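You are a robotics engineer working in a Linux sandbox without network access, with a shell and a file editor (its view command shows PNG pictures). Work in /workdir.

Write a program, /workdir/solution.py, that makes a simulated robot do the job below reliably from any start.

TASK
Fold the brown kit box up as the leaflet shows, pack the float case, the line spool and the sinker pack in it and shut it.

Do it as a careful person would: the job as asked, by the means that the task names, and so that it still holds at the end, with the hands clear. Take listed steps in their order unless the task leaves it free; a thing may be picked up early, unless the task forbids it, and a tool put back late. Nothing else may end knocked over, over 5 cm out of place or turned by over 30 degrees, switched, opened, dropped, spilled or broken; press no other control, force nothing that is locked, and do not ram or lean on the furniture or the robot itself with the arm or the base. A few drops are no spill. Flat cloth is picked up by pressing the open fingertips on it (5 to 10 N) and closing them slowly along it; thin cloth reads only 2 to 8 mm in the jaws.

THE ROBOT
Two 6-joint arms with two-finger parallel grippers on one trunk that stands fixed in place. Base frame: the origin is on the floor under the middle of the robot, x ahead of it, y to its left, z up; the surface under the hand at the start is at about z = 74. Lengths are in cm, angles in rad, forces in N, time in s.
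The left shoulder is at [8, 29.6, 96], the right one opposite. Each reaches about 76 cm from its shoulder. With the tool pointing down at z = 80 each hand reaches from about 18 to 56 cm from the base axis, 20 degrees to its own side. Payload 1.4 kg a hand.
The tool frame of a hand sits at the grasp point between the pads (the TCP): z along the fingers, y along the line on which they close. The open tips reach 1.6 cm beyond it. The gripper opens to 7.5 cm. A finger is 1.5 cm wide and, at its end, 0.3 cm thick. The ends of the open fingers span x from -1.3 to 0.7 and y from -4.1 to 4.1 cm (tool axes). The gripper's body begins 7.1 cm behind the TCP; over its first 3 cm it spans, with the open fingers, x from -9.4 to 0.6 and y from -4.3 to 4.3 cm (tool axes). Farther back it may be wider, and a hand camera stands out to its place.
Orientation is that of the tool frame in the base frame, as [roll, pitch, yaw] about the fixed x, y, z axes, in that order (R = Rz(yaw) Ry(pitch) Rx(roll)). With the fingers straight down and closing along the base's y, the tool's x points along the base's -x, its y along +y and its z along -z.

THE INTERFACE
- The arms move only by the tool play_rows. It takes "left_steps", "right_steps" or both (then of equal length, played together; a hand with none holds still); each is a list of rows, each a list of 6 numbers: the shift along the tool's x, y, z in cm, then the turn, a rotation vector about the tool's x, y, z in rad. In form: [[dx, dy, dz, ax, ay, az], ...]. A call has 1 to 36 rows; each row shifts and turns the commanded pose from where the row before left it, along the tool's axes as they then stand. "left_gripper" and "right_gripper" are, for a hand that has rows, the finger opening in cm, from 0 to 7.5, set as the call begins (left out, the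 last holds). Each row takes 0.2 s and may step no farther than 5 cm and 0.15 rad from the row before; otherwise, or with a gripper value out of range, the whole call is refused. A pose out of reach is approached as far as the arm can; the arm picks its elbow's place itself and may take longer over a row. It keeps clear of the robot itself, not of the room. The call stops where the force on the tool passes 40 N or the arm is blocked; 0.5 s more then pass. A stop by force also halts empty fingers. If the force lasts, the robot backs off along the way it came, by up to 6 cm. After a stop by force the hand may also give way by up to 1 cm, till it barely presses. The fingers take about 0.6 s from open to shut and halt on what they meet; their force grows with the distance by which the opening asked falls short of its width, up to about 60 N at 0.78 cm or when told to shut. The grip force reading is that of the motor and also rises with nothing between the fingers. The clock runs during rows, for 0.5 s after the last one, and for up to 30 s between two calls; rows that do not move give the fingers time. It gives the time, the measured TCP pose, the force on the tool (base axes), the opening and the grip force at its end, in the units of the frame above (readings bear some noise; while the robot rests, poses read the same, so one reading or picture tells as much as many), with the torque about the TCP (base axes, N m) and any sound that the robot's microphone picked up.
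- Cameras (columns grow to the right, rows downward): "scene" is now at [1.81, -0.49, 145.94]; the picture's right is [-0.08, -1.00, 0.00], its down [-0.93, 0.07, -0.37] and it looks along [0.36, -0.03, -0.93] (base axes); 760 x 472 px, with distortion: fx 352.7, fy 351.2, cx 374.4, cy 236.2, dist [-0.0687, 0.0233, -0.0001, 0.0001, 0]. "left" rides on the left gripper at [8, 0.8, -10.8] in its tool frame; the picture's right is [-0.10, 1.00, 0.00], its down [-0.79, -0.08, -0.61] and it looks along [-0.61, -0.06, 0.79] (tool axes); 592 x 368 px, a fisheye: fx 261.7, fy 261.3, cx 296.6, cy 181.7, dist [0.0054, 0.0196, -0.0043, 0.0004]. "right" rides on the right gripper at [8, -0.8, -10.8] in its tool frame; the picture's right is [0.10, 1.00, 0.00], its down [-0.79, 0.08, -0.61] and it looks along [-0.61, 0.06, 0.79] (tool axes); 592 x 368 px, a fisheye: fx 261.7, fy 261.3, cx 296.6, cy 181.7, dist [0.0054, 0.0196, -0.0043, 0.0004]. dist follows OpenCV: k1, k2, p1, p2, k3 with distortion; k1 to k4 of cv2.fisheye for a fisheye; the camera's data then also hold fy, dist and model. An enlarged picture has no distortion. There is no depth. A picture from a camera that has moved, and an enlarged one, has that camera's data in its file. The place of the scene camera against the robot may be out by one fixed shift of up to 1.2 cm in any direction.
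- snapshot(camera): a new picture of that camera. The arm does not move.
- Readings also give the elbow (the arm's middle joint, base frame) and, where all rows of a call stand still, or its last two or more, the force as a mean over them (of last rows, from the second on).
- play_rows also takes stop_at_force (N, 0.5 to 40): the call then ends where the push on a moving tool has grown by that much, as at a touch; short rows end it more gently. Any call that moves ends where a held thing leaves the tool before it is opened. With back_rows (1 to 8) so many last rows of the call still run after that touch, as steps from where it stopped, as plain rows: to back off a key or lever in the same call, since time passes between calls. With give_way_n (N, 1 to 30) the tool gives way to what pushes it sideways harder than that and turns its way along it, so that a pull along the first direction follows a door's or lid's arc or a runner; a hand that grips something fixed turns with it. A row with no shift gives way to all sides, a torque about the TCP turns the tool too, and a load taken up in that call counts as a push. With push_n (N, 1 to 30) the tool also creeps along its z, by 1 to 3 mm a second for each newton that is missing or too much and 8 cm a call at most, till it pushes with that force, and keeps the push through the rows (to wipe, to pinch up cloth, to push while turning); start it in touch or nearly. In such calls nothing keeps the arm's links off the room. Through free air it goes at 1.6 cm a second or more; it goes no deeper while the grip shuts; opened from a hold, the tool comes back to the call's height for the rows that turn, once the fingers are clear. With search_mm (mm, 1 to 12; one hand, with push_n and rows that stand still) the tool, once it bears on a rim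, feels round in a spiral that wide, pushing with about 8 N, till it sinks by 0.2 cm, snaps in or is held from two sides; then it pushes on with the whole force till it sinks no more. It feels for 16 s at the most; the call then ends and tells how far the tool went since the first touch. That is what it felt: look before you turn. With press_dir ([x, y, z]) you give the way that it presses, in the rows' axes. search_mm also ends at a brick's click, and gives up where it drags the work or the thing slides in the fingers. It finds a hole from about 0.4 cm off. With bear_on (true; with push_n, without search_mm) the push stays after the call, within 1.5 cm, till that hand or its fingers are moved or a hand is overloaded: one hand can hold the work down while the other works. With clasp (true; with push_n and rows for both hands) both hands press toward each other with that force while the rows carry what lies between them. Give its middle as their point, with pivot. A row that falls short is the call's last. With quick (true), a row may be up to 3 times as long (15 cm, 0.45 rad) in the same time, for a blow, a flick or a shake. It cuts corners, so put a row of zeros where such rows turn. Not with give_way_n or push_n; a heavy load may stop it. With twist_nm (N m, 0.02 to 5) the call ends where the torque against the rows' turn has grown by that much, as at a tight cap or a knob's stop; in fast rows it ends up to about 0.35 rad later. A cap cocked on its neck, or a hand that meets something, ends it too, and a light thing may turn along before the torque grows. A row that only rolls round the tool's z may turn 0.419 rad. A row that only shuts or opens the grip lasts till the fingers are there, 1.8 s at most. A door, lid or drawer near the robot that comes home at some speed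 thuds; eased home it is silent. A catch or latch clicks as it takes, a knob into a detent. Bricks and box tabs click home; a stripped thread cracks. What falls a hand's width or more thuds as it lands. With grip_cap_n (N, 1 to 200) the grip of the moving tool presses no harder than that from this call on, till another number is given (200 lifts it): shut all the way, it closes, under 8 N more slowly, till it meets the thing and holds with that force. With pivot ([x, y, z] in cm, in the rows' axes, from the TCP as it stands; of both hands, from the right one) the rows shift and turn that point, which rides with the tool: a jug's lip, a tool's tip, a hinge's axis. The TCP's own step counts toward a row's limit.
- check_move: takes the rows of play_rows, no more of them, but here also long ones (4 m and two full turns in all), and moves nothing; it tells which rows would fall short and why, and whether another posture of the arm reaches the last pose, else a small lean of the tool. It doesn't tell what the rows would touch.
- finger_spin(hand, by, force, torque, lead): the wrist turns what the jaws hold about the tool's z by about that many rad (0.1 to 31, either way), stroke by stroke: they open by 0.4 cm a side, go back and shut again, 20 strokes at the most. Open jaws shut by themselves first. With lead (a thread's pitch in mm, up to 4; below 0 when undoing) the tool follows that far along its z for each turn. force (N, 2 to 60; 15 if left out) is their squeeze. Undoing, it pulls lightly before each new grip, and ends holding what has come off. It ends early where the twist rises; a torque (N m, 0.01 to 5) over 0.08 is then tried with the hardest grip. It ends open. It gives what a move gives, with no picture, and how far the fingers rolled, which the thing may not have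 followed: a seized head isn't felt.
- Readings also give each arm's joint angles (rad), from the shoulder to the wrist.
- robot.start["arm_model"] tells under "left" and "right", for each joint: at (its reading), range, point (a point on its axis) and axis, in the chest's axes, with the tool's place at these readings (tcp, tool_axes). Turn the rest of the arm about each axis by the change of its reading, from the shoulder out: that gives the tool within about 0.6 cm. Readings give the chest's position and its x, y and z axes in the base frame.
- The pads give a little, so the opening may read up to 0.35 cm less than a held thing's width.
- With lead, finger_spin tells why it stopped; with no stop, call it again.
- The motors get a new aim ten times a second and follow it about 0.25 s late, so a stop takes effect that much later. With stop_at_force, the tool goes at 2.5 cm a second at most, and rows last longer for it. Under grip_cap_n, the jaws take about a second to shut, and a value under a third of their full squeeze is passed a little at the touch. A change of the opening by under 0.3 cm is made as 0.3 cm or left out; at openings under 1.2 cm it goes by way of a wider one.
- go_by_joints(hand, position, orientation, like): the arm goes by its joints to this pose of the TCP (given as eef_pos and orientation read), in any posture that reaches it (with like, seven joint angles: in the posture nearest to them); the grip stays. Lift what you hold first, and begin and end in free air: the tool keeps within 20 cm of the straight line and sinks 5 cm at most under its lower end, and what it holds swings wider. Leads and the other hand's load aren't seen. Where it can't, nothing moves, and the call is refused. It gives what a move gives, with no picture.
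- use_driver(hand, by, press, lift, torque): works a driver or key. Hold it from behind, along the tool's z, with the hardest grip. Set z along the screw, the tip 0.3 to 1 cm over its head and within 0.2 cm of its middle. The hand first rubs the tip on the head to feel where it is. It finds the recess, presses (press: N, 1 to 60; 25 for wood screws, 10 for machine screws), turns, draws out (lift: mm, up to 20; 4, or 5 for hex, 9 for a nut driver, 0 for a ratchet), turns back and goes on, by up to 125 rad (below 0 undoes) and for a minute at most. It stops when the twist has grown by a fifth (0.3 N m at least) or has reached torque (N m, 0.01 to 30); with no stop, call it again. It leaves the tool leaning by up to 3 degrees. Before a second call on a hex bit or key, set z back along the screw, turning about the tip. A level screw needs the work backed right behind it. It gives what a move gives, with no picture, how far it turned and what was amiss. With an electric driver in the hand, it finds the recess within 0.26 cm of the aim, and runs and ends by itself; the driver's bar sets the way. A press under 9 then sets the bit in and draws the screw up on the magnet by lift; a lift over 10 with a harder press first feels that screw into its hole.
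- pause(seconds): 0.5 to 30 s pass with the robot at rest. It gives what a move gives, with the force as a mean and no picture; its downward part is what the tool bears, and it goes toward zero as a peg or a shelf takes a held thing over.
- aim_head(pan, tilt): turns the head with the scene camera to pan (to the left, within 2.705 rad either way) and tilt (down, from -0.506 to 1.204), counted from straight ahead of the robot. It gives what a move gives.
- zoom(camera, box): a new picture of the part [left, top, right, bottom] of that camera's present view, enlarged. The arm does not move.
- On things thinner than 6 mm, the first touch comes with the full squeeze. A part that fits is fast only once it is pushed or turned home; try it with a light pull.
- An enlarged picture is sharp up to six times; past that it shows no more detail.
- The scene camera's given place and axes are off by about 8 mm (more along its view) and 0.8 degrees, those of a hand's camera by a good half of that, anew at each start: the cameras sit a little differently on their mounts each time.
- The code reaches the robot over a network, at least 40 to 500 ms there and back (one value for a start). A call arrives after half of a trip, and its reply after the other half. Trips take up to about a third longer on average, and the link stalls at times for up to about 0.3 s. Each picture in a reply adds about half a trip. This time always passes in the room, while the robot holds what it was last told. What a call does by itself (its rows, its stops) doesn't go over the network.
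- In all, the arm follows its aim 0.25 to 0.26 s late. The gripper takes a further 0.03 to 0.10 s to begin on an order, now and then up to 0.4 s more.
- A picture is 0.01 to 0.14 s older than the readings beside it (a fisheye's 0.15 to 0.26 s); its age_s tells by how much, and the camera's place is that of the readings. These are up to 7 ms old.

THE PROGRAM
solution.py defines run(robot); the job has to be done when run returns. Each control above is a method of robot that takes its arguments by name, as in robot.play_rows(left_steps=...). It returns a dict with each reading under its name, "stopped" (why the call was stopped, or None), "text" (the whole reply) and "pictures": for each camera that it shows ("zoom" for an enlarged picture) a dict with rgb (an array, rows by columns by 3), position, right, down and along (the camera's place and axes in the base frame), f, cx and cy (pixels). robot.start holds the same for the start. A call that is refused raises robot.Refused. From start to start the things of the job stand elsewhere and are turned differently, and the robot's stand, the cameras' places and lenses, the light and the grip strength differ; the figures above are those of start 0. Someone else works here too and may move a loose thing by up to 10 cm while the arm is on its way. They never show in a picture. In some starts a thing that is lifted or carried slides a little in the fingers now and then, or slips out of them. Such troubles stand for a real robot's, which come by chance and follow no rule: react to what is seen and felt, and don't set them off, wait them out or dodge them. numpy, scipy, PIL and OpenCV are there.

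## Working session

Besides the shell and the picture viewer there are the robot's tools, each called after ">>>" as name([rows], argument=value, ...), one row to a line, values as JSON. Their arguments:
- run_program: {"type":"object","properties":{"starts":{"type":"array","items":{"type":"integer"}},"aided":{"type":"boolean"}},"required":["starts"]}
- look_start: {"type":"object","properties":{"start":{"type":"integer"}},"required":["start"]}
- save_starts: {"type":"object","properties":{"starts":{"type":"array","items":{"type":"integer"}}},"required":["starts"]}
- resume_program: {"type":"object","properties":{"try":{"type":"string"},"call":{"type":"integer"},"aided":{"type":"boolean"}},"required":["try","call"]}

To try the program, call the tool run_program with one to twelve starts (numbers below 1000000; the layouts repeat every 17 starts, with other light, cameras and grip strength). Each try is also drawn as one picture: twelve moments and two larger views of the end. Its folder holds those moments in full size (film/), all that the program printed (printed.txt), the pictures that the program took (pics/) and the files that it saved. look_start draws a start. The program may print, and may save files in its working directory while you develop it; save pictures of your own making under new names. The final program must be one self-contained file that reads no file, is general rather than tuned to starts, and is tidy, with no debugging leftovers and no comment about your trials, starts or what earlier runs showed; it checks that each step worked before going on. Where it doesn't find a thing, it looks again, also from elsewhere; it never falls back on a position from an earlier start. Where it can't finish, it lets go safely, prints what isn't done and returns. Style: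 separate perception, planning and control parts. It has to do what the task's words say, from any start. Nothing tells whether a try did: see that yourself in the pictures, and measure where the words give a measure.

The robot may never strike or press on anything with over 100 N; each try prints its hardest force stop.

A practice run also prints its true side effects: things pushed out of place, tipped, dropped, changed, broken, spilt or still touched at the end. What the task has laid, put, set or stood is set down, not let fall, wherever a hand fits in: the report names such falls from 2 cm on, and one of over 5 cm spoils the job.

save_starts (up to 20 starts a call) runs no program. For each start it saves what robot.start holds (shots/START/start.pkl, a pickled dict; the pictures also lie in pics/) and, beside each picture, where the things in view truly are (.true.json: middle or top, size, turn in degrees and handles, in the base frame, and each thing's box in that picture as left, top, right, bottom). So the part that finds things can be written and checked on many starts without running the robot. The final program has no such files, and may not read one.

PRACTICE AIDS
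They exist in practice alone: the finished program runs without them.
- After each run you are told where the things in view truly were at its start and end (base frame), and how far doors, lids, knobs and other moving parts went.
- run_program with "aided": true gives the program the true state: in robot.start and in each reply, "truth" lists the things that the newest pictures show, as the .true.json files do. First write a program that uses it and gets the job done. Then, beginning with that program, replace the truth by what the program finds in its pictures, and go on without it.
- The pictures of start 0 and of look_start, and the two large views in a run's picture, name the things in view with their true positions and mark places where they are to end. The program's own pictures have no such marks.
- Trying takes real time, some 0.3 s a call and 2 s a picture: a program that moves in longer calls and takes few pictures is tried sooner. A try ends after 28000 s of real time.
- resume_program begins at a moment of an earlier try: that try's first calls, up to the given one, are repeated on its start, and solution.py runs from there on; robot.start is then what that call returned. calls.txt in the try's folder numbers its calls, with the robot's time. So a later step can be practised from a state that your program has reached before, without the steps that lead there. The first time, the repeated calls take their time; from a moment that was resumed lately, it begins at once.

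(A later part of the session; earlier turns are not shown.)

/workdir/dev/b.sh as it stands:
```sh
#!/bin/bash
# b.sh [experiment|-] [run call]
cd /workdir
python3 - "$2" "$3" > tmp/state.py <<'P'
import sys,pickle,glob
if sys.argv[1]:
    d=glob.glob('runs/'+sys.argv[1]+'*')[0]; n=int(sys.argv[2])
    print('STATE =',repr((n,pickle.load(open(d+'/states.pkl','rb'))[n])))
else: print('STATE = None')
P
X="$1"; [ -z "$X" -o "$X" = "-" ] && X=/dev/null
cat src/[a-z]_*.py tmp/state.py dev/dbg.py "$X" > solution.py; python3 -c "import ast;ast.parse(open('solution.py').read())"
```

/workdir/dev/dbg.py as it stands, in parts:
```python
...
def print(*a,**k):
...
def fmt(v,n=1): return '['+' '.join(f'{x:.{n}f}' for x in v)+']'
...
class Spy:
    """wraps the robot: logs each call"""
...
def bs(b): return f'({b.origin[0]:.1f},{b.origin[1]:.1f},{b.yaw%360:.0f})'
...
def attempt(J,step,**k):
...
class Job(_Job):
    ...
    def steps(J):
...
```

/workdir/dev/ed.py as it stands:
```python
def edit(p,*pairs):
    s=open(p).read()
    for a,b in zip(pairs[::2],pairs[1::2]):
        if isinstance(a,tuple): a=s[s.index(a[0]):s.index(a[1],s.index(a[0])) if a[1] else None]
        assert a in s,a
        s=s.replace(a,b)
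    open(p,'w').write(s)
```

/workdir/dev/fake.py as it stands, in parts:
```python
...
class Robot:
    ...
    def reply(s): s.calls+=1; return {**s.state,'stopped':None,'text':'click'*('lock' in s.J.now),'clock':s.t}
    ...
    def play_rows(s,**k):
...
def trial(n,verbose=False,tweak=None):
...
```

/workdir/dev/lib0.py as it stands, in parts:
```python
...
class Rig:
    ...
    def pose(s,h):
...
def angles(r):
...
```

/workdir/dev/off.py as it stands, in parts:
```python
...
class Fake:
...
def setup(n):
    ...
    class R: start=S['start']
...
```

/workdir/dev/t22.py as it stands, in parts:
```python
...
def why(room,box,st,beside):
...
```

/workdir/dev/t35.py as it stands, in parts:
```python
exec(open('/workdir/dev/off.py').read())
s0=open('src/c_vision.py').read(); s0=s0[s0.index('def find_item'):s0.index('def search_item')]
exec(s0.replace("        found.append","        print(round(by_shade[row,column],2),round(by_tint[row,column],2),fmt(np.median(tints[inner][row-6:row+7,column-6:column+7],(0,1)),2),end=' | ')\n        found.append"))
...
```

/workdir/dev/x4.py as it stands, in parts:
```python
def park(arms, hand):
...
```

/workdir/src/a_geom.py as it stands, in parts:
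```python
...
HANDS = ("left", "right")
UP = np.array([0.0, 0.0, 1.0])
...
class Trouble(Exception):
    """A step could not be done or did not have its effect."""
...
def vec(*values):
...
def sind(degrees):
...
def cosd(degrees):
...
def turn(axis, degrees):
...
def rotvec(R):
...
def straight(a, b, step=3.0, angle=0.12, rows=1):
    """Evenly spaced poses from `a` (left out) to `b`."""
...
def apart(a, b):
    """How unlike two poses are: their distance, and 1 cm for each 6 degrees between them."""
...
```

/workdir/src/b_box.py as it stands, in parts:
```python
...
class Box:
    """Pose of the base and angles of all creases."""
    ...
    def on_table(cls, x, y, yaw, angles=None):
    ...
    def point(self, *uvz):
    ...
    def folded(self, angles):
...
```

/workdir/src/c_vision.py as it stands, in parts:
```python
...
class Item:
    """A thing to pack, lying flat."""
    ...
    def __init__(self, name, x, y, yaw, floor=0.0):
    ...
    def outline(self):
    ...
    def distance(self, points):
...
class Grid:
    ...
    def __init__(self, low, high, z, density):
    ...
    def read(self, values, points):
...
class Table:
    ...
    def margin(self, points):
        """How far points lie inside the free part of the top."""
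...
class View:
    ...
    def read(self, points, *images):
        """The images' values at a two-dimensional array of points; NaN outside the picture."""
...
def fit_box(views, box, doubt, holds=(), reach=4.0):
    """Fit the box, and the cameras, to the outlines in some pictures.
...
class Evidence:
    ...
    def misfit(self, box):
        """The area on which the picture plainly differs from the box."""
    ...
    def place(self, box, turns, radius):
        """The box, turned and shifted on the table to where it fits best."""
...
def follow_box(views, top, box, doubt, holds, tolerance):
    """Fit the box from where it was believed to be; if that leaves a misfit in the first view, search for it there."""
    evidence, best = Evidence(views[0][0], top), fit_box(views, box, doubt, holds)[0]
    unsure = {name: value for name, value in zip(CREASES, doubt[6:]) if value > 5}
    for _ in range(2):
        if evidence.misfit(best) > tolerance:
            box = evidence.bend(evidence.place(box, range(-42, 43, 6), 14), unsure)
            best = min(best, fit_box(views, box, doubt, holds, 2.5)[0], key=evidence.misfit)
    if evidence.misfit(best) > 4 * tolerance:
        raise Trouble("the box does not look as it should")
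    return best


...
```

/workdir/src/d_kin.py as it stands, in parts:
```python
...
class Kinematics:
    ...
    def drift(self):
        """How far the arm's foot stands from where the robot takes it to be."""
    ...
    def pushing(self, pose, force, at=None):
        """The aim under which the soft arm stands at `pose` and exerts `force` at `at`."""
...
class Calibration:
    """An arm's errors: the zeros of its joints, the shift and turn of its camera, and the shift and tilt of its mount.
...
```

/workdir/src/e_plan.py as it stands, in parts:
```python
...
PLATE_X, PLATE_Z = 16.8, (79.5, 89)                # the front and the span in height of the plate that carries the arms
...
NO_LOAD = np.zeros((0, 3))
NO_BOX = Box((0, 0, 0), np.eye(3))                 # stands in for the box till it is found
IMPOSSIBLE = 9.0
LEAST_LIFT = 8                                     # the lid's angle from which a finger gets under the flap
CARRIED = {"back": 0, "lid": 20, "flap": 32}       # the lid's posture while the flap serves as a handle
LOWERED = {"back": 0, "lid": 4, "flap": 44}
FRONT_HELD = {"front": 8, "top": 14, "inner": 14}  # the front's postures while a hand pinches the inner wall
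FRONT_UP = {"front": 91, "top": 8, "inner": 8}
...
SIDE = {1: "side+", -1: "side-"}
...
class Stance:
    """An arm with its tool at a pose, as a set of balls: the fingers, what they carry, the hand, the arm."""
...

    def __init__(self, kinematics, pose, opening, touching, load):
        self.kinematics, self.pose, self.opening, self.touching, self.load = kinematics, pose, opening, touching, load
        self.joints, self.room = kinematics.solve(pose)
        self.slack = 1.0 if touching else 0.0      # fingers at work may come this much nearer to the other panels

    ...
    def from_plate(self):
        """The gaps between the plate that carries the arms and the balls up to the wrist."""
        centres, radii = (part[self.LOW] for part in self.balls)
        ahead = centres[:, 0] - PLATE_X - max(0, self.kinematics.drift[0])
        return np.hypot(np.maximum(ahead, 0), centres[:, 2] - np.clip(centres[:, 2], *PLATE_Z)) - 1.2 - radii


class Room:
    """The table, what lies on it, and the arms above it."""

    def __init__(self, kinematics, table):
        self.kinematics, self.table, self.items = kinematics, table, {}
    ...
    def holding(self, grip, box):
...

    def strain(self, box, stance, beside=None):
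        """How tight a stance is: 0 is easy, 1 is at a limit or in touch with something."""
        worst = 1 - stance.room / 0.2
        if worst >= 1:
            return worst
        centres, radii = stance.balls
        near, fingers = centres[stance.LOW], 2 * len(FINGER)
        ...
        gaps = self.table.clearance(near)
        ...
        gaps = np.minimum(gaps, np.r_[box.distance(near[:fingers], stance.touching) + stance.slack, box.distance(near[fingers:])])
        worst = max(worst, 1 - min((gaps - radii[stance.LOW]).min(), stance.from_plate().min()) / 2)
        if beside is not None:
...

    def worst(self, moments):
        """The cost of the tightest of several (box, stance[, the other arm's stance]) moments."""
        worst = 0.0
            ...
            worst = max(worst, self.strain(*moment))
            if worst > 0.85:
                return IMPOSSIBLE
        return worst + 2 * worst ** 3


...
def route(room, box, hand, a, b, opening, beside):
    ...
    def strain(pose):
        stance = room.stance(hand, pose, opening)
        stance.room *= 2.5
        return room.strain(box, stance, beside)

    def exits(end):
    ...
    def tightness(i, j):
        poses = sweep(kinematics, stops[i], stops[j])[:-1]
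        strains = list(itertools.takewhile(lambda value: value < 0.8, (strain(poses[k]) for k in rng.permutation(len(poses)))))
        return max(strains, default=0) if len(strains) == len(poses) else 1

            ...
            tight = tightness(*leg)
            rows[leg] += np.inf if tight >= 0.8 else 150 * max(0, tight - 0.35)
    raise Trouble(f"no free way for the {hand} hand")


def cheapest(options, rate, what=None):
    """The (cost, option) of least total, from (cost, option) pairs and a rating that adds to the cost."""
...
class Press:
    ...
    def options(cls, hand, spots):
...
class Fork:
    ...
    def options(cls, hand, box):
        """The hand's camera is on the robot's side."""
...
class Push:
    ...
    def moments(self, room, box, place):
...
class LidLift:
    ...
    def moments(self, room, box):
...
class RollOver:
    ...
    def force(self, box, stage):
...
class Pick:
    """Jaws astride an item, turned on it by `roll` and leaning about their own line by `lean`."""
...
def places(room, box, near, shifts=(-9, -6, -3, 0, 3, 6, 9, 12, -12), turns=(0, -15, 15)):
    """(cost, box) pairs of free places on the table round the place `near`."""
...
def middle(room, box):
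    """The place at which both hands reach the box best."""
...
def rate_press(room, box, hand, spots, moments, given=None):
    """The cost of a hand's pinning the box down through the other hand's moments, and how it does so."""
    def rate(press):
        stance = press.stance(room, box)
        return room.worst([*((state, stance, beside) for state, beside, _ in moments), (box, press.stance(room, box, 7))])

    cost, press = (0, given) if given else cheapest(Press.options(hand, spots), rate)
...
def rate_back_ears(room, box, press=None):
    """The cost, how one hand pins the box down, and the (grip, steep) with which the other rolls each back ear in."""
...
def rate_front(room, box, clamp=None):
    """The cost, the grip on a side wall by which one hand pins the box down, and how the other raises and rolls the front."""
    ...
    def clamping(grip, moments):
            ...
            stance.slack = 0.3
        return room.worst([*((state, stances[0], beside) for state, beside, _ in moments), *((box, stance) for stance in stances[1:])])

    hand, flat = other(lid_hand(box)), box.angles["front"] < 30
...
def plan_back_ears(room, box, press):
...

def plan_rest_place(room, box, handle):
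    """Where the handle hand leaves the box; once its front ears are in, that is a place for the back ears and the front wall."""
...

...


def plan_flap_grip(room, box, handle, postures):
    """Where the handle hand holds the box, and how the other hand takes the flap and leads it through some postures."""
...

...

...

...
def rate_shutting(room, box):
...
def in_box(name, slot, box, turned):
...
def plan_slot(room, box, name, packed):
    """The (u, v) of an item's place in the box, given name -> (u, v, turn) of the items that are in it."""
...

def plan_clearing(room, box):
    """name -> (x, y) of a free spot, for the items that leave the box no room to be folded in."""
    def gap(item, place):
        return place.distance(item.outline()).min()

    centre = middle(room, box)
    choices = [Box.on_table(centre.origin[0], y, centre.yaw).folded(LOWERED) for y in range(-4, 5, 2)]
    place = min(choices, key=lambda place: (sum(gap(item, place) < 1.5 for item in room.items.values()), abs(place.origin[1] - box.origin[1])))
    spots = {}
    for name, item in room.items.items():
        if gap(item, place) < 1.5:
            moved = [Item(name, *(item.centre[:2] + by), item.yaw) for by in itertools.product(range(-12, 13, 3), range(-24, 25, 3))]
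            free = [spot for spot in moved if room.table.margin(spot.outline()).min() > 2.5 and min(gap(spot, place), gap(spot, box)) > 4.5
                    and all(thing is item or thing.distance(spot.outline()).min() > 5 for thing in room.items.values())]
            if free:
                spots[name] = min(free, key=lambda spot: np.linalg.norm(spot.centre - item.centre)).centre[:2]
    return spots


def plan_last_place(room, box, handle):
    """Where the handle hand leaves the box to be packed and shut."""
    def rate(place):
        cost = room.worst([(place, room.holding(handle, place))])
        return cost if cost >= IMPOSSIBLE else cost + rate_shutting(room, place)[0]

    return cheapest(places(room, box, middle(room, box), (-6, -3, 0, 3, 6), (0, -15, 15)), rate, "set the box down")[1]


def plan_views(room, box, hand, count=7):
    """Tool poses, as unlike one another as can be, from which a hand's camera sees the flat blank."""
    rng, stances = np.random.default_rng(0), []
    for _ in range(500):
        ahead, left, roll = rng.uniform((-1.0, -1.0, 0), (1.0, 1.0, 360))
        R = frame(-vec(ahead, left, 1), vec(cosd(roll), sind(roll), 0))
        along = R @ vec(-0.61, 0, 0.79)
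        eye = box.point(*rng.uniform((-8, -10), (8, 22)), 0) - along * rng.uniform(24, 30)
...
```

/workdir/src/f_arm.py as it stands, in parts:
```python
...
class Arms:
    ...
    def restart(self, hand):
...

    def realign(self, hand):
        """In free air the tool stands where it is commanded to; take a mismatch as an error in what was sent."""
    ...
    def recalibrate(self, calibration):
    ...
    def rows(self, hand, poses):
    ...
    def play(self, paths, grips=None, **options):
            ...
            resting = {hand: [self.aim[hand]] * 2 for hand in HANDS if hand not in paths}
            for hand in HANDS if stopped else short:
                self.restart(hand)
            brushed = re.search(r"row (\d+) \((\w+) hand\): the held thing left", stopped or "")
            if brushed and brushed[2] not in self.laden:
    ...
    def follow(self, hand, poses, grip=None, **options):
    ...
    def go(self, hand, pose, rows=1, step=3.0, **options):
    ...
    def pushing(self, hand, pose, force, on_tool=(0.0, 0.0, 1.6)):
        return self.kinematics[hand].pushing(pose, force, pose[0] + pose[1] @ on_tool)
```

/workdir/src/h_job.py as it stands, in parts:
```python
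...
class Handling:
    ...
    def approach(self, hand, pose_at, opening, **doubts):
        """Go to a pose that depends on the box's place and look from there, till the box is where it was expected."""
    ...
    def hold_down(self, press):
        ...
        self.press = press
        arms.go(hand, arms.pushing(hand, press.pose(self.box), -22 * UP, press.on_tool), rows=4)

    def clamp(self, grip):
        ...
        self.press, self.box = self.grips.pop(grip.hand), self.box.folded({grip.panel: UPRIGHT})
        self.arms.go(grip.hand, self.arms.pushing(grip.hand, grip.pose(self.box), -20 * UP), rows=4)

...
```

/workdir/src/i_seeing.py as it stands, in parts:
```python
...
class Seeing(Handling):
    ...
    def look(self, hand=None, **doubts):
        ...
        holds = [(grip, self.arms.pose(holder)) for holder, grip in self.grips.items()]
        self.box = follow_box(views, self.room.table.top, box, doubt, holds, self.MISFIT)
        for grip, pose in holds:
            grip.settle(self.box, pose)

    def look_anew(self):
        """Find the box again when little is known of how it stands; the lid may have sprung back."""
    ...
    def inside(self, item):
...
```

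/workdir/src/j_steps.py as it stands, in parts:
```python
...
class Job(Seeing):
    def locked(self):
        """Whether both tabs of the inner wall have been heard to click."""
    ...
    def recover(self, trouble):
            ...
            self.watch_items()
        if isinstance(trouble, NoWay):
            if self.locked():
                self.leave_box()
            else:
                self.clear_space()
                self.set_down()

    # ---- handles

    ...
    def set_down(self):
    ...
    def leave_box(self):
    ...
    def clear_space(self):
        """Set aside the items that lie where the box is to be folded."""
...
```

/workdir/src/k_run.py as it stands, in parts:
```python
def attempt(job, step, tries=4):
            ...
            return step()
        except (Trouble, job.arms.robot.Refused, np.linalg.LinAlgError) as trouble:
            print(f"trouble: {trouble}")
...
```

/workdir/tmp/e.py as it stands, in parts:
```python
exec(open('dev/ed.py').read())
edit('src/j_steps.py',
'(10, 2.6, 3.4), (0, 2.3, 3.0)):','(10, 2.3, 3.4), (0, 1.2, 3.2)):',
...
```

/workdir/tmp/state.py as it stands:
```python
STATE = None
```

```bash
cd /workdir && grep -E "^ look|^==" runs/081_start107/log.txt | awk '/== 8/{f=1} /== 12/{f=0} f' | cut -c1-140; echo; for d in runs/081_* runs/077_*; do grep -E "^ look" $d/log.txt | sed 's/|.*//' | grep -E "[A-Za-z][+-]?[+-](1[5-9]|[2-9][0-9])" | sed "s/^/${d#runs/}/" | cut -c1-110; done | head -50
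```

```text
== 8 fold back ear- #156 293s (35.9,-2.2,181) L=12 fl=20 s+=80 w+=1 fe+=84 be+=92 s-=84 fe-=84 be-=-1 B[35.7 -2.3]181
 look #161 mis4 err [-0.4 0.1 -0.0][-0 -0 -0]  | prior [-0.2 -0.1 0.0][0 0 -0] 
== 9 fold the front wall #167 323s (36.0,-2.4,181) B=-1 L=12 fl=20 s+=80 w+=1 fe+=84 be+=92 s-=84 fe-=84 be-=91 B[35.7 -2.3]180
 look #175 mis0 err [-0.0 0.2 0.1][-0 -0 0]  | prior [-0.2 -0.1 0.2][-1 -0 1] 
 look #185 mis2 err [-0.2 -0.0 0.1][-1 0 0]  | prior [-0.1 -0.1 -0.0][-0 -0 0] 
 look #196 mis34 err [-0.2 0.0 -0.0][0 -0 -0] fl+78 fe+-4 | prior [-0.2 -0.1 0.0][0 0 -0] fe+-4
== 10 lock the inner wall #196 366s (36.1,-2.6,180) F=49 T=1 I=1 L=13 fl=20 s+=91 w+=1 fe+=88 be+=92 s-=82 fe-=85 be-=91 B[35.9 -2.5]181
 look #199 mis34 err [-0.0 0.1 0.0][0 -0 -0] fl+90 fe+-4 | prior [-0.2 0.0 0.0][0 0 -0] fl+78 f
== 11 fold the back wall #229 414s (35.9,-2.6,181) F=90 T=81 I=100 B=-1 L=13 fl=20 s+=91 w+=1 fe+=90 be+=92 s-=89 fe-=90 be-=91 B[36.1 -2.7]
 look #235 mis0 err [-0.1 -0.1 0.0][1 -1 -0] fl+68 | prior [0.1 -0.1 0.0][-0 0 0] fl+90
 look #247 mis0 err [-0.2 0.0 0.0][0 -0 -0]  | prior [-0.1 -0.1 0.0][0 0 -0] L-7 fl
 look #252 mis0 err [-0.2 -0.1 -0.0][-0 -0 -0]  | prior [-0.2 0.0 0.0][0 0 -0] 
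 look #260 mis0 err [-0.3 -0.0 -0.0][0 0 -0]  | prior [0.0 0.3 0.0][-0 0 -0] 
 look #271 mis0 err [-0.4 0.1 -0.1][-0 0 -0]  | prior [-0.2 0.1 -0.3][-1 -0 -0] 

081_start107 look #196 mis34 err [-0.2 0.0 -0.0][0 -0 -0] fl+78 fe+-4 
081_start107 look #199 mis34 err [-0.0 0.1 0.0][0 -0 -0] fl+90 fe+-4 
081_start107 look #235 mis0 err [-0.1 -0.1 0.0][1 -1 -0] fl+68 
081_start108 look #473 mis0 err [25.2 -28.6 0.0][0 0 -157] B-21 L-13 
081_start108 look #478 mis0 err [25.6 -29.1 -0.0][-0 -0 -157] B-21 L-13 
081_start108 look #487 mis0 err [25.7 -28.8 0.0][0 0 -157] B-25 L-16 
081_start111 look #458 mis0 err [-0.2 -0.1 -0.0][0 0 -0] T+13 I-15 s++9 
077_start44 look #369 mis26 err [0.0 -0.1 -0.0][-0 0 1] B+21 L-29 fl+17 w++4 
```

```bash
cd /workdir && cat > dev/x12.py <<'P'
def run(robot):
    J=Job(Spy(robot)); A=J.arms; R=A.robot
    press,ways=plan_back_ears(J.room,J.box,None); h='left'
    J.approach(h,lambda box: press.pose(box,7),0)
    A.follow(h,[press.pose(J.box,z) for z in (7,3,1.8,.9,.5)])
    def show(t,r): print(t,fmt(r['left_eef_pos'],2),fmt(r['left_joint angles'],3),fmt(r['left_ft_force'],0),[l for l in r['text'].split('\n') if 'reach' in l or 'stopped' in l],r['stopped'])
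    show('before',A.reply); sent0=A.sent[h]; aim0=A.aim[h]
    poses=straight(A.aim[h],A.pushing(h,press.pose(J.box),-22*UP,press.on_tool),3.0,rows=4); sents=[sent0]; rows=[]
    for p in poses: rows+=A.rows(h,[p]); sents.append(A.sent[h])
    r=R.play_rows(left_steps=rows); show('pushed',r); print([k for k in r if 'reach' in k])
    n=int(re.search(r'row (\d+)',[l for l in r['text'].split('\n') if 'reach' in l][0])[1])
    def back(a,b): return [*map(float,a[1].T@(b[0]-a[0])),*map(float,rotvec(a[1].T@b[1]))]
    rev=[back(sents[i],sents[i-1]) for i in range(n-1,0,-1)]
    up=sents[0][1].T@(3*UP)
    r=R.play_rows(left_steps=rev+[[*map(float,up),0,0,0]]+[[0]*6]*2); show('reversed+3up',r)
    print('expected',fmt(sents[0][0]+3*UP,2),'row step',fmt(sents[n][0]-sents[n-1][0],2))
    A.reply=r; A.restart(h)
    A.follow(h,[press.pose(J.box,z) for z in (3,1.8,.9,.5)])
    try: A.go(h,A.pushing(h,press.pose(J.box),-22*UP,press.on_tool),rows=4)
    except Stopped as e: show('again',A.reply)
    try:
        r=R.go_by_joints(hand=h,position=[float(x) for x in A.reply['left_eef_pos']],orientation=[float(x) for x in A.reply['left_orientation']]); show('by joints',r); print(r['text'][:300])
    except R.Refused as e: print('refused',e)
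P
sed -n 136,150p dev/dbg.py; dev/b.sh dev/x12.py 081_start105 141
```

```text
_run=run
def run(robot):
    try: _run(Spy(robot))
    except Exception:
        import traceback; print(*[l.strip()[:110] for l in traceback.format_exc().split('\n')[-40:] if l.startswith('  File') or not l.startswith(' ')][-7:],sep='\n')
    print('END',JOB.arms.robot.n,f'{JOB.arms.robot.clock:.0f}s cpu {time.process_time():.0f}',truth.text(True))
```

>>> resume_program(try="081_start105", call=141, aided=true)

```text
start 105: the program ran to its end; ended at 320 s after 11 calls; force stops 0; side effects: kit box front is still touched; picture: runs/082_start105/film.png
truly, at the start (base frame, cm): brown kit box middle [42.4, -0.3, 74.1], turned 169.0 degrees; float case middle [44.1, 27.2, 74.9], turned 6.0 degrees; brown kit box inside top [42.4, -0.5, 74.3], turned 169.0 degrees; line spool middle [57.7, 24.4, 74.8], turned -104.0 degrees; sinker pack middle [47.6, -41.4, 74.9], turned -96.0 degrees; brown kit box right front ear middle [33.6, 12.5, 74.1], turned to -0.0 degrees (shut 90.0, open 0.0); brown kit box right back ear middle [29.3, -8.5, 74.1], turned to 0.0 degrees (shut 90.0, open 0.0); brown kit box right lid wing middle [28.2, -19.1, 74.1], turned to 0.0 degrees (shut 90.0, open 0.0); brown kit box back wall middle [40.3, -10.8, 74.1], turned to -0.0 degrees (shut 90.0, open 0.0); brown kit box right side middle [31.4, 1.9, 74.1], turned to 0.0 degrees (shut 90.0, open 0.0); brown kit box lid middle [38.2, -20.8, 74.1], turned to 0.0 degrees (shut 90.0, open 0.0); brown kit box front wall middle [44.5, 10.2, 74.1], turned to -0.0 degrees (shut 90.0, open 0.0); brown kit box wall top middle [45.1, 13.1, 74.1], turned to -0.0 degrees (shut 90.0, open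 0.0); brown kit box inner wall middle [45.7, 15.8, 74.1], turned to -0.0 degrees (shut 90.0, open 0.0); brown kit box lid flap middle [36.3, -30.3, 74.1], turned to 0.0 degrees (shut 90.0, open 0.0); brown kit box left back ear middle [51.2, -13.0, 74.1], turned to 0.0 degrees (shut 90.0, open 0.0)
truly, at the end (base frame, cm): brown kit box middle [39.1, 0.3, 74.2], turned -165.0 degrees; float case middle [44.1, 27.2, 74.9], turned 6.0 degrees; brown kit box inside top [39.2, 0.1, 74.4], turned -165.0 degrees; line spool middle [57.7, 24.4, 74.8], turned -104.0 degrees; sinker pack middle [47.6, -41.4, 74.9], turned -96.0 degrees; brown kit box wall top middle [35.7, 13.5, 74.2], turned to 0.2 degrees (shut 90.0, open 0.0); brown kit box front wall middle [36.4, 10.7, 74.1], turned to 0.4 degrees (shut 90.0, open 0.0); brown kit box inner wall middle [35.0, 16.2, 74.2], turned to 0.1 degrees (shut 90.0, open 0.0); brown kit box lid flap middle [46.7, -28.8, 78.1], turned to 20.3 degrees (shut 90.0, open 0.0); brown kit box right front ear middle [31.1, 6.6, 77.1], turned to 84.5 degrees (shut 90.0, open 0.0); brown kit box left front ear middle [42.9, 9.7, 77.0], turned to 84.8 degrees (shut 90.0, open 0.0); brown kit box right side middle [30.4, -2.0, 76.8], turned to 81.2 degrees (shut 90.0, open 0.0); brown kit box left side middle [47.7, 2.6, 76.8], turned to 84.1 degrees (shut 90.0, open 0.0); brown kit box lid middle [44.3, -19.8, 75.6], turned to 12.2 degrees (shut 90.0, open 0.0); brown kit box right lid wing middle [34.6, -22.7, 75.7], turned to 1.4 degrees (shut 90.0, open 0.0); brown kit box left lid wing middle [54.3, -17.6, 75.6], turned to -0.0 degrees (shut 90.0, open 0.0)
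truly, parts that move: brown kit box right front ear turns from 90 (shut) to 0 (open) degrees: -0 at the start, -7 to 143.4 on the way, 84.5 at the end; brown kit box right back ear turns from 90 (shut) to 0 (open) degrees: 0 at the start, -7.2 to 0 on the way, -1.4 at the end; brown kit box right lid wing turns from 90 (shut) to 0 (open) degrees: 0 at the start, 0 to 9.2 on the way, 1.4 at the end; brown kit box back wall turns from 90 (shut) to 0 (open) degrees: -0 at the start, -2.3 to 4.4 on the way, -2.3 at the end; brown kit box right side turns from 90 (shut) to 0 (open) degrees: 0 at the start, 0 to 139.5 on the way, 81.2 at the end; brown kit box lid turns from 90 (shut) to 0 (open) degrees: 0 at the start, 0 to 49.1 on the way, 12.2 at the end; brown kit box front wall turns from 90 (shut) to 0 (open) degrees: -0 at the start, -1.1 to 1 on the way, 0.4 at the end; brown kit box wall top turns from 90 (shut) to 0 (open) degrees: -0 at the start, -0.1 to 0.2 on the way, 0.2 at the end
```

```bash
cd /workdir && cut -c1-420 runs/082_start105/log.txt | grep -v "^ look\|^  #"
```

```text
before [35.79 11.97 75.94] [0.286 0.564 0.000 2.649 -0.874 1.187 0.698] [-0 2 0] [] None
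!! 148 left hand out of reach, approached as far as the arm can: row 4 (row 4: the arm would meet the robot's body; s [1 -0 12] [-1 0 -1]
pushed [35.01 12.50 75.41] [0.286 0.555 0.000 2.663 -0.843 1.201 0.682] [1 -0 12] ["left hand out of reach, approached as far as the arm can: row 4 (row 4: the arm would meet the robot's body; short by 2.4 cm and 0.087 rad)"] None
['left hand out of reach, approached as far as the arm can']
reversed+3up [35.76 11.85 78.74] [0.291 0.410 0.000 2.658 -0.735 1.189 0.705] [-0 -0 0] [] None
expected [35.90 12.04 79.02] row step [-1.83 0.99 -1.38]
!! 151 left hand out of reach, approached as far as the arm can: row 4 (row 4: the arm would meet the robot's body; s [2 -3 8] [-1 0 0]
again [35.08 12.76 75.40] [0.276 0.553 0.000 2.660 -0.833 1.196 0.674] [2 -3 8] ["left hand out of reach, approached as far as the arm can: row 4 (row 4: the arm would meet the robot's body; short by 2.3 cm and 0.087 rad)"] None
by joints [35.52 12.44 75.85] [0.276 0.550 0.000 2.653 -0.845 1.183 0.681] [-1 0 0] [] None
clock: 319.5
left_eef_pos: [35.52, 12.44, 75.85]
left_orientation: [-2.36, 0.389, -2.736]
left_ft_force: [-1.4, 0.2, 0.2]
left_moment: [0.01, -0.06, 0.0]
left_gripper_width: 0.0
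left_finger_force: 43.0
left_joint angles: [0.276, 0.55, 0.0, 2.653, -0.845, 1.183, 0.681]
left_elbow: [21.18, 25.69, 118.
```

```bash
cd /workdir && cp -r src old/src_081 && python3 - <<'P'
exec(open('dev/ed.py').read())
# --- arms
edit('src/f_arm.py','''    def realign(self, hand):''','''    def relax(self, hand):
        """Command the pose at which the hand stands; where a row falls short under load, the two stay apart."""
        position, orientation, like = (list(map(float, self.reply[f"{hand}_{key}"])) for key in ("eef_pos", "orientation", "joint angles"))
        with contextlib.suppress(self.robot.Refused):
            self.reply = self.robot.go_by_joints(hand=hand, position=position, orientation=orientation, like=like)

    def realign(self, hand):''',
'''            for hand in HANDS if stopped else short:
                self.restart(hand)
''','''            for hand in short:
                self.relax(hand)
            for hand in HANDS if stopped else short:
                self.restart(hand)
''',
'''        return self.kinematics[hand].pushing(pose, force, pose[0] + pose[1] @ on_tool)
''','''        """The aim with which a hand exerts a force, or as much of it as the robot allows."""
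        kinematics = self.kinematics[hand]
        aims = (kinematics.pushing(pose, share * force, pose[0] + pose[1] @ on_tool) for share in np.linspace(1, 0.125, 8))
        return next((aim for aim in aims if Stance(kinematics, aim).allowed()), pose)
''')
# --- planning
edit('src/e_plan.py','def __init__(self, kinematics, pose, opening, touching, load):','def __init__(self, kinematics, pose, opening=0.3, touching=(), load=NO_LOAD):',
'''- 1.2 - radii

''','''- 1.2 - radii

    def allowed(self):
        """Whether the robot takes this pose as an aim."""
        return self.room > 0 and self.from_plate().min() > -0.7

''',
'''    def strain(self, box, stance, beside=None):
        """How tight a stance is: 0 is easy, 1 is at a limit or in touch with something."""''',
'''    def strain(self, box, stance, beside=None, berth=2):
        """How tight a stance is: 0 is easy and `berth` clear of all things, 1 is at a limit or in touch with something."""''',
'stance.from_plate().min()) / 2)','stance.from_plate().min()) / berth)',
'''            if worst > 0.85:
                return IMPOSSIBLE
        return worst + 2 * worst ** 3
''','''            if worst > 1:
                return IMPOSSIBLE
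        return worst + 2 * worst ** 3 + 20 * max(0, worst - 0.85)
''',
'''        stance.room *= 2.5
        return room.strain(box, stance, beside)
''','''        stance.room *= 2.5
        return room.strain(box, stance, beside, berth=5)
''',
'takewhile(lambda value: value < 0.8,','takewhile(lambda value: value < 0.9,',
'np.inf if tight >= 0.8 else','np.inf if tight >= 0.9 else',
'''    def rate(press):
        stance = press.stance(room, box)
        return room.worst([*((state, stance, beside) for state, beside, _ in moments), (box, press.stance(room, box, 7))])
''','''    def rate(press):
        stance = press.stance(room, box)
        return room.worst([*((state, stance, beside) for state, beside, _ in moments), (box, press.stance(room, box, 7))]) + 3 * stance.weak()
''',
'''        return room.worst([*((state, stances[0], beside) for state, beside, _ in moments), *((box, stance) for stance in stances[1:])])
''','''        return stances[0].weak() + room.worst([*((state, stances[0], beside) for state, beside, _ in moments),
                                               *((box, stance) for stance in stances[1:])])
''',
'''self.from_plate().min() > -0.7

''','''self.from_plate().min() > -0.7

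    def weak(self):
        """Whether the arm cannot pin a thing down with the whole force."""
        return not Stance(self.kinematics, self.kinematics.pushing(self.pose, -PINNING * UP)).allowed()

''',
'''IMPOSSIBLE = 9.0
''','''IMPOSSIBLE = 9.0
PINNING = 21                                       # N with which a hand holds the box down
''',
('def plan_rest_place(','def plan_flap_grip('),'''def rate_tray(room, place):
    """The cost of folding the back ears and the front wall at a place."""
    cost = rate_back_ears(room, place.folded({"lid": 13, "flap": 20}))[0]
    return cost if cost >= IMPOSSIBLE else cost + rate_front(room, place.folded({"back ear+": 90, "back ear-": 90}))[0]


def rest_places(room, box):
    return places(room, box, middle(room, box), (-6, -3, 0, 3, 6, 9), (0, -15, 15, -30, 30))


def plan_rest_place(room, box, handle):
    """Where the handle hand leaves the box; once its front ears are in, that is a place for the back ears and the front wall."""
    def rate(place):
        cost = room.worst([(place, room.holding(handle, place))])
        return cost + rate_tray(room, place) if cost < IMPOSSIBLE and box.angles["front ear-"] > 60 else cost

    roughly = cheapest(rest_places(room, box), rate, "set the box down")[1]
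    return cheapest(places(room, box, roughly, (-1.5, 0, 1.5), (0, -7, 7)), rate)[1] or roughly


''',
('def plan_clearing(','def plan_views('),'''def plan_clearing(room, box):
    """name -> (x, y) of a free spot, for the items that leave the box, or the hand at its flap, too little room."""
    def gap(item, *states):
        return min(min(state.distance(item.outline()).min(), item.distance(state.point(0, 35, 0)) - 1) for state in states)

    def best_rest(room):
        return cheapest(rest_places(room, box.folded(TRAY)), functools.partial(rate_tray, room))

    centre = middle(room, box)
    choices = [Box.on_table(centre.origin[0], y, centre.yaw).folded(LOWERED) for y in range(-4, 5, 2)]
    needed = [box, min(choices, key=lambda place: (sum(gap(item, place) < 1.5 for item in room.items.values()), abs(place.origin[1] - box.origin[1])))]
    ideal, rest = best_rest(Room(room.kinematics, room.table))
    if rest and best_rest(room)[0] > ideal + 1:
        needed.append(rest)
    spots = {}
    for name, item in room.items.items():
        if gap(item, *needed) < 1.5:
            moved = [Item(name, *(item.centre[:2] + by), item.yaw) for by in itertools.product(range(-12, 13, 3), range(-24, 25, 3))]
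            free = [spot for spot in moved if room.table.margin(spot.outline()).min() > 2.5 and gap(spot, *needed) > 4.5
                    and all(thing is item or thing.distance(spot.outline()).min() > 5 for thing in room.items.values())]
            if free:
                spots[name] = min(free, key=lambda spot: np.linalg.norm(spot.centre - item.centre)).centre[:2]
    return spots


def plan_last_place(room, box, handle):
    """Where the handle hand leaves the box to be packed and shut, well inside the table's edge."""
    def rate(place):
        cost = room.worst([(place, room.holding(handle, place))]) + max(0, room.table.edge + 11 - place.origin[0]) / 8
        return cost if cost >= IMPOSSIBLE else cost + rate_shutting(room, place)[0]

    return cheapest(places(room, box, middle(room, box), (-6, -3, 0, 3, 6), (0, -15, 15)), rate, "set the box down")[1]


''',
'''FRONT_HELD = {''','''TRAY = {**LOWERED, "side+": 82, "side-": 82, "front ear+": 85, "front ear-": 85}
FRONT_HELD = {''')
edit('src/h_job.py','-22 * UP, press.on_tool','-PINNING * UP, press.on_tool','grip.pose(self.box), -20 * UP','grip.pose(self.box), -PINNING * UP')
edit('src/c_vision.py','''            best = min(best, fit_box(views, box, doubt, holds, 2.5)[0], key=evidence.misfit)
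''','''            found = fit_box(views, box, doubt, holds, 2.5)[0]
            if evidence.misfit(found) < 0.65 * evidence.misfit(best):
                best = found
''')
edit('src/i_seeing.py','''        self.box = follow_box(views, self.room.table.top, box, doubt, holds, self.MISFIT)
''','''        box = follow_box(views, self.room.table.top, box, doubt, holds, self.MISFIT)
        if not holds and box.origin[0] < self.room.table.edge - 2:
            raise Trouble("the box is not on the table")
        self.box = box
''')
P
cat dev/t22.py; sed -n 1,60p dev/fake.py | cut -c1-200
```

```text
src_=open('/workdir/dev/fake.py').read().split("if __name__")[0]; exec(src_)
def why(room,box,st,beside):
    centres,radii=st.balls; near=centres[:-7]; r=radii[:-7]
    o={'room':st.room,'plate':st.from_plate().min(),'table':(near[:,2]-TABLE_Z-r).min(),'boxF':(box.distance(near[:18])-r[:18]).min(),'boxH':(box.distance(near[18:])-r[18:]).min(),
       'leaf':(room.table.clearance(near)-r).min(),'items':min([(i.distance(near)-r).min() for i in room.items.values()]+[99])}
    if beside is not None:
        c,q=beside.balls; o['arm']=(np.linalg.norm(centres[:,None]-c,axis=2)-radii[:,None]-q).min()
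    return ' '.join(f'{k}={v:.2f}' for k,v in o.items())
_route=route
def route(room,box,hand,a,b,opening,beside):
    try: return _route(room,box,hand,a,b,opening,beside)
    except Trouble:
        print('  opening',opening,bs(box))
        for n,p in (('a',a),('b',b)):
            st=room.stance(hand,p,opening); print('  ',n,p[0],p[1][:,2],st.joints,why(room,box,st,beside))
        print('   other',beside.pose[0])
        raise
if __name__=='__main__':
  for n in map(int,sys.argv[1:]): trial(n)
# runs the whole job on a perfect robot with a perfect belief: checks planning and routes
exec(open('/workdir/dev/off.py').read())
class Robot:
    def __init__(s,n):
        s.start=dict(start(n)); s.state={k:v for k,v in s.start.items()}; s.t=0; s.calls=0
        s.K={h:Kinematics(s.start,h) for h in HANDS}
        s.pose={h:(np.array(s.start[h+'_eef_pos']),Rotation.from_euler('xyz',s.start[h+'_orientation']).as_matrix()) for h in HANDS}
        s.width=0.2
    def reply(s): s.calls+=1; return {**s.state,'stopped':None,'text':'click'*('lock' in s.J.now),'clock':s.t}
    def pause(s,seconds): s.t+=seconds; return s.reply()
    def play_rows(s,**k):
        for h in HANDS:
            if h+'_steps' in k:
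                p,R=s.pose[h]
                for r in k[h+'_steps']:
                    p,R=p+R@r[:3],R@rot(r[3:]); q,room=s.K[h].solve((p,R))
                    if room<-0.02: s.notes.add(f'limit {h[0]}{s.J.now}')
                s.pose[h]=p,R; n=len(k[h+'_steps'])
                s.state[h+'_eef_pos']=p; s.state[h+'_orientation']=Rotation.from_matrix(R).as_euler('xyz'); s.state[h+'_joint angles']=np.insert(q,2,0)
                if h+'_gripper' in k: s.state[h+'_gripper_width']=max(k[h+'_gripper'],s.width)
        s.t+=0.2*n+0.8; return s.reply()
def trial(n,verbose=False,tweak=None):
    R=Robot(n); R.notes=set(); J=R.J=Job(R); _,J.room,J.box=setup(n); J.now='park'
    if tweak: tweak(J)
    J.look=lambda *a,**k:None; J.look_at_item=lambda *a,**k:True; J.locate=lambda *a:None; J.watch_items=lambda:None; J.check_item=lambda *a:None; J.check_fold=lambda *a:None
    _s=J.push_blank; J.push_blank=lambda d,p:(print('  push',d.edge,d.fork,d.tilt,bs(J.box),bs(p)),_s(d,p)); _c=J.clamp; J.clamp=lambda g:(R.notes.add(str(g)),_c(g))
    _t=J.arms.tip; J.arms.tip=lambda *a:J.box.point(0,33,0) if 'side' in J.now else _t(*a)
    out=[]; t0=time.time()
    try:
        for h in HANDS: J.park(h)
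        for what,step in J.steps()[1:]:
            J.now=what; t=time.time(); t1=R.t
            try: step()
            except Trouble as e:
                if 'does not come up' not in str(e): raise
            if what.startswith('make room') and R.t>t1+5: R.notes.add('cleared')
            out.append(f'{bs(J.box)}'+(f'{time.time()-t:.0f}s' if time.time()-t>4 else ''))
        res='ok'
    except Trouble as e:
        res=f'FAIL {J.now}: {e} {bs(J.box)}'
        if verbose: raise
    print(n,res,f'cpu {time.time()-t0:.0f} robot {R.t:.0f}',*sorted(R.notes),*(out if verbose else []),flush=True)
    return J
if __name__=='__main__':
    for n in map(int,sys.argv[1:]): trial(n,len(sys.argv)==2)
```

```bash
cd /workdir && python3 - <<'P'
exec(open('dev/ed.py').read())
edit('src/e_plan.py','''        """The cost of the tightest of several (box, stance[, the other arm's stance]) moments."""''','''        """The cost of the tightest of several (box, stance[, the other arm's stance]) moments; after failures tighter ones pass."""''',
'if worst > 1:\n                return IMPOSSIBLE','if worst > min(1, 0.9 + self.whim / 10):\n                return IMPOSSIBLE')
edit('src/j_steps.py','''        if isinstance(trouble, NoWay):
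            if self.locked():
                self.leave_box()
            else:
                self.clear_space()
                self.set_down()
''','''        if isinstance(trouble, NoWay):
            with contextlib.suppress(NoWay):
                if self.locked():
                    self.leave_box()
                else:
                    self.clear_space()
                    self.set_down()
''')
s=open('dev/fake.py').read()
s=s.replace("_s=J.push_blank; J.push_blank=lambda d,p:(print('  push',d.edge,d.fork,d.tilt,bs(J.box),bs(p)),_s(d,p)); _c=J.clamp; J.clamp=lambda g:(R.notes.add(str(g)),_c(g))",
 "_m=J.move_item; J.move_item=lambda n,l:(R.notes.add(n[:2]*('room' in J.now)),_m(n,l)); _r=J.raise_front; J.raise_front=lambda:(R.notes.add(f'tray{bs(J.box)}{rate_front(J.room,J.box)[0]:.1f}'),_r()); _p=J.shut; J.shut=lambda:(R.notes.add(f'last{bs(J.box)}e{J.room.table.edge:.0f}'),_p())")
open('dev/fake.py','w').write(s)
P
(OMP_NUM_THREADS=1 python3 dev/t22.py 0 2 4 6 8 10 12 14 16 > tmp/o1.txt 2>&1 &  OMP_NUM_THREADS=1 python3 dev/t22.py 1 3 5 7 9 11 13 15 > tmp/o2.txt 2>&1; wait); cat tmp/o1.txt tmp/o2.txt | sort -n | cut -c1-200
```

```text
0 ok cpu 27 robot 579  last(36,3,180)e19 tray(34,4,180)1.2
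1 ok cpu 36 robot 581  last(42,2,180)e30 tray(38,-2,180)1.3
2 ok cpu 30 robot 593  cleared last(39,3,180)e20 si tray(34,-3,187)1.2
3 ok cpu 58 robot 574  last(39,3,180)e26 tray(34,-3,187)1.2
4 ok cpu 30 robot 570  last(46,3,180)e36 tray(42,-4,173)2.0
5 ok cpu 61 robot 591  cleared last(39,3,180)e26 si tray(34,-3,187)1.2
6 ok cpu 28 robot 581  last(42,2,180)e30 tray(38,2,173)1.2
7 ok cpu 43 robot 583  last(39,2,180)e26 tray(36,2,187)1.2
8 ok cpu 29 robot 585  last(42,2,180)e30 tray(36,2,187)1.2
9 ok cpu 42 robot 633  cleared last(36,3,180)e18 si tray(36,-3,180)1.3
10 ok cpu 39 robot 593  last(42,3,180)e30 tray(39,0,173)1.2
11 ok cpu 31 robot 577  last(36,-2,180)e18 tray(36,2,187)1.2
12 ok cpu 42 robot 582  cleared last(36,3,180)e19 si tray(36,-3,180)1.3
13 ok cpu 44 robot 604  cleared last(39,2,180)e28 si tray(36,2,187)1.2
14 FAIL pack the sinker pack: no way to move the sinker pack (36,3,180) cpu 36 robot 542  cleared si tray(38,-2,172)1.2
15 ok cpu 53 robot 579  cleared fl last(39,-3,0)e26 tray(34,3,353)1.2
16 ok cpu 43 robot 614  cleared last(39,3,180)e26 si tray(34,-3,187)1.2
```

```bash
cd /workdir && cat > tmp/t.py <<'P'
src_=open('/workdir/dev/t22.py').read().rsplit("if __name__",1)[0]; exec(src_)
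print({k:(fmt(i.centre[:2]),i.yaw) for k,i in setup(14)[1].items.items()})
J=trial(14); room,box=J.room,J.box; item=room.items['sinker pack']; print(fmt(item.centre),item.yaw,J.packed,room.table.edge)
slot=plan_slot(room,box,'sinker pack',J.packed); print(slot)
for c,p in Pick.options(item.name):
    if p.hand=='right':
        w=[room.strain(box,p.stance(room,item,h,7.5)) for h in (0,7)]
        print(p.roll,p.lean,fmt(w,2),why(room,box,p.stance(room,item,7*int(np.argmax(w)),7.5),None),[f'{max(room.strain(box,p.stance(room,in_box(item.name,slot,box,t),h,5)) for h in (0,7)):.1f}' for t in (0,90,180,270)])
P
python3 tmp/t.py | cut -c1-220
```

```text
{'float case': ('[28.5 46.6]', -23.0), 'line spool': ('[48.3 46.6]', -92.0), 'sinker pack': ('[35.5 -22.8]', -106.0)}
14 FAIL pack the sinker pack: no way to move the sinker pack (36,3,180) cpu 36 robot 542  cleared si tray(38,-2,172)1.2
[23.5 -40.8 74.9] 90 {'float case': (np.float64(1.3090262811915911e-16), np.float64(-3.3999999999999977), np.float64(180.0)), 'line spool': (np.float64(-3.500000000000002), np.float64(2.8999999999999977), np.float64(60.0
(3.5, 2.9)
0 -15 [1.02 1.02] room=0.28 plate=-0.05 table=0.57 boxF=14.72 boxH=3.54 leaf=20.35 items=1.35 ['1.3', '2.0', '0.1', '0.2']
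0 0 [1.02 1.02] room=0.14 plate=-0.05 table=0.40 boxF=13.84 boxH=6.90 leaf=21.22 items=1.35 ['1.7', '2.4', '0.0', '0.1']
0 15 [1.50 1.50] room=-0.10 plate=-0.05 table=0.57 boxF=13.23 boxH=10.63 leaf=21.54 items=1.35 ['2.3', '2.9', '0.2', '0.2']
0 30 [2.64 2.64] room=-0.33 plate=-0.05 table=0.70 boxF=14.29 boxH=14.44 leaf=23.09 items=1.35 ['3.0', '3.5', '1.3', '2.0']
0 40 [3.36 3.36] room=-0.47 plate=-0.05 table=0.76 boxF=15.86 boxH=15.18 leaf=23.34 items=1.35 ['3.5', '4.0', '1.8', '1.5']
180 -15 [1.03 1.03] room=0.73 plate=-0.05 table=0.57 boxF=17.44 boxH=11.52 leaf=23.65 items=1.35 ['0.1', '0.2', '1.3', '2.0']
180 0 [1.03 1.03] room=0.53 plate=-0.05 table=0.40 boxF=16.70 boxH=9.20 leaf=22.83 items=1.35 ['0.0', '0.1', '1.7', '2.4']
180 15 [1.03 1.03] room=0.38 plate=-0.05 table=0.57 boxF=16.03 boxH=6.94 leaf=21.69 items=1.35 ['0.2', '0.2', '2.3', '2.9']
180 30 [1.03 1.03] room=0.28 plate=-0.05 table=0.70 boxF=15.63 boxH=5.57 leaf=21.45 items=1.35 ['1.3', '2.0', '3.0', '3.5']
180 40 [1.02 1.02] room=0.26 plate=-0.05 table=0.76 boxF=15.18 boxH=3.54 leaf=20.59 items=1.35 ['1.8', '1.5', '3.5', '4.0']
```

```bash
cd /workdir && python3 - <<'P'
exec(open('dev/ed.py').read())
edit('src/e_plan.py','''            free = [spot for spot in moved if room.table.margin(spot.outline()).min() > 2.5 and gap(spot, *needed) > 4.5
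                    and all(''','''            free = [spot for spot in moved if spot.centre[0] > PLATE_X + 13 and room.table.margin(spot.outline()).min() > 2.5
                    and gap(spot, *needed) > 4.5 and all(''')
P
cat > dev/t30.py <<'P'
# whole job offline with drifted arms and shifted items
src_=open('/workdir/dev/t22.py').read().rsplit("if __name__",1)[0]; exec(src_)
for seed in map(int,sys.argv[1:]):
    rng=np.random.default_rng(seed); n=seed%17; note=[]
    def tweak(J):
        cal={}
        for h in HANDS:
            c=Calibration(J.arms.models[h]); e=np.array(c.errors,float); e[MOUNT:MOUNT+2]=rng.normal(0,(1.4,0.7)); cal[h]=Calibration(J.arms.models[h],e); note.append(fmt(cal[h].arm.drift[:2]))
        J.arms.recalibrate(cal); J.room.kinematics=J.arms.kinematics
    MOUNT=12
    print(seed,end=': '); trial(n,tweak=tweak); print('      ',*note,flush=True)
P
sed -n 75,120p src/d_kin.py
```

```text
    """An arm's errors: the zeros of its joints, the shift and turn of its camera, and the shift and tilt of its mount.

    The mount's shift is counted from that with which the tool's place reads right in the middle of its range."""

    SPREAD = np.repeat([0.005, 0.012, 0.05, 0.35, 0.006, 0.25, 0.012], [1, 2, 3, 3, 3, 3, 2])
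    CAMERA, MIDDLE = vec(8, 0, -10.8), vec(0, 0.6, 1.6, 0.94, 1.57, 0)

    def __init__(self, model, errors=0 * SPREAD):
        self.model, self.errors, self.zeros, self.arm = model, errors, errors[:6], copy.copy(model)
        tilt = rot((*errors[15:], 0))
        self.arm.mount = model.pose(self.MIDDLE)[0] + errors[12:15] - tilt @ model.pose(self.MIDDLE + self.zeros)[0], tilt
        self.arm.limits = model.limits + self.zeros[:, None]

    def true(self, read, joints):
        return carried(read, self.model.pose(joints), self.arm.pose(joints + self.zeros))

    def read(self, pose, q, ahead):
        """What a true pose with the true joint angles `q` reads as, with the joints turned on by `ahead`."""
        return carried(pose, self.arm.pose(q), self.model.pose(q - self.zeros + ahead))

    def view(self, read, joints):
        """The motion (shift, rotation) that takes what the camera sees at these readings to where it is."""
        p, R = self.true(read, joints)
        D = R @ rot(self.errors[9:12]) @ read[1].T
        return p + R @ (self.CAMERA + self.errors[6:9]) - D @ (read[0] + read[1] @ self.CAMERA), D


def calibrate(models, sightings, box, doubt=(1, 1, 0.015)):
    """Both arms' calibrations and the box's place, from (hand, read pose, joints, box as seen) sightings."""
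    def unpack(x):
        arms = {hand: Calibration(models[hand], errors) for hand, errors in zip(HANDS, x[:-3].reshape(2, -1))}
        return arms, box.moved((*x[-3:-1], 0), rot(UP * x[-1]))

    def misfit(x):
        arms, place = unpack(x)
        rows = []
        for hand, read, joints, seen in sightings:
            shift, D = arms[hand].view(read, joints)
            near = vec(*box.local(read[0])[:2], 0)
            rows += [(shift + D @ seen.point(*near) - place.point(*near)) / 0.15,
                     np.degrees(rotvec(D @ seen.R @ place.R.T)) / 0.4]
        return np.concatenate(rows + [x / spread])

    spread = np.r_[Calibration.SPREAD, Calibration.SPREAD, doubt]
    result = least_squares(misfit, 0 * spread, x_scale=spread, loss="soft_l1", max_nfev=15)
    return (*unpack(result.x), np.linalg.norm(result.fun[:-len(spread)].reshape(-1, 6), axis=1))
```

```bash
cd /workdir && cat > dev/t30.py <<'P'
# whole job offline with drifted arms, set-down errors and items that someone moves
src_=open('/workdir/dev/t22.py').read().rsplit("if __name__",1)[0]; exec(src_)
Robot.Refused=KeyboardInterrupt
def stress(seed,verbose=False):
    rng=np.random.default_rng(seed); n=seed%17
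    R=Robot(n); R.notes=set(); J=R.J=Job(R); _,J.room,J.box=setup(n); J.now='park'; log=[]
    J.arms.recalibrate({h:Calibration(J.arms.models[h],rng.normal(0,1,17)*Calibration.SPREAD) for h in HANDS}); J.room.kinematics=J.arms.kinematics
    J.look=J.look_anew=lambda *a,**k:None; J.locate=lambda *a:None; J.watch_items=lambda:None; J.check_item=lambda *a:None; J.check_fold=lambda *a:None
    _sd=J.set_down
    def set_down():
        _sd(); J.box=J.box.moved((*rng.normal(0,0.3,2),0),turn(UP,rng.normal(0,1))).folded({s:J.box.angles[s]+rng.normal(-2,2) for s in SIDE.values() if J.box.angles[s]>60})
    J.set_down=set_down; victim=[rng.choice(list(Item.SIZES))]
    def look_at_item(name,hand):
        it=J.room.items[name]
        if name in victim and not J.inside(it):
            victim.clear()
            for _ in range(50):
                a=rng.uniform(0,360); new=Item(name,*(it.centre[:2]+rng.uniform(6,9)*vec(cosd(a),sind(a))),it.yaw)
                if J.room.table.margin(new.outline()).min()>1.5 and J.box.distance(new.outline()).min()>1.5 and all(t is it or t.distance(new.outline()).min()>1.5 for t in J.room.items.values()):
                    J.room.items[name]=new; log.append(f'{name[:2]}>{fmt(new.centre[:2],0)}'); break
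        return True
    J.look_at_item=look_at_item
    _t=J.arms.tip; J.arms.tip=lambda *a:J.box.point(0,33,0) if 'side' in J.now or 'ear' in J.now or 'down' in J.now else _t(*a)
    t0=time.time(); res='ok'; troubles=[]
    globals()['print']=lambda *a,**k:troubles.append(f'[{J.now}{bs(J.box)} '+' '.join(map(str,a)).replace('trouble: ','')+']')
    try:
        for h in HANDS: J.park(h)
        for what,step in J.steps()[1:]:
            J.now=what
            def safe():
                try: step()
                except Trouble as e:
                    if 'does not come up' not in str(e): raise
            attempt(J,safe)
    except Trouble as e: res='FAIL'
    del globals()['print']
    if res!='ok' or troubles or R.notes or verbose: print(seed,f'L{n}',res,f'cpu {time.time()-t0:.0f}',*[fmt(J.arms.kinematics[h].drift[:1]) for h in HANDS],*log,*sorted(R.notes),*troubles[:4],flush=True)
    else: print(seed,'fine',flush=True)
    return J
if __name__=='__main__':
    for seed in map(int,sys.argv[1:]): stress(seed)
P
(OMP_NUM_THREADS=1 python3 dev/t30.py $(seq 0 2 50) > tmp/o1.txt 2>&1 &  OMP_NUM_THREADS=1 python3 dev/t30.py $(seq 1 2 50) > tmp/o2.txt 2>&1; wait); cat tmp/o1.txt tmp/o2.txt | grep -c fine;  cat tmp/o1.txt tmp/o2.txt | grep -v fine | sort -n | cut -c1-330
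```

```text
Still running in the background as job /tmp/bash_jobs.1000/0b375acea7f0 (pid 2893).
```

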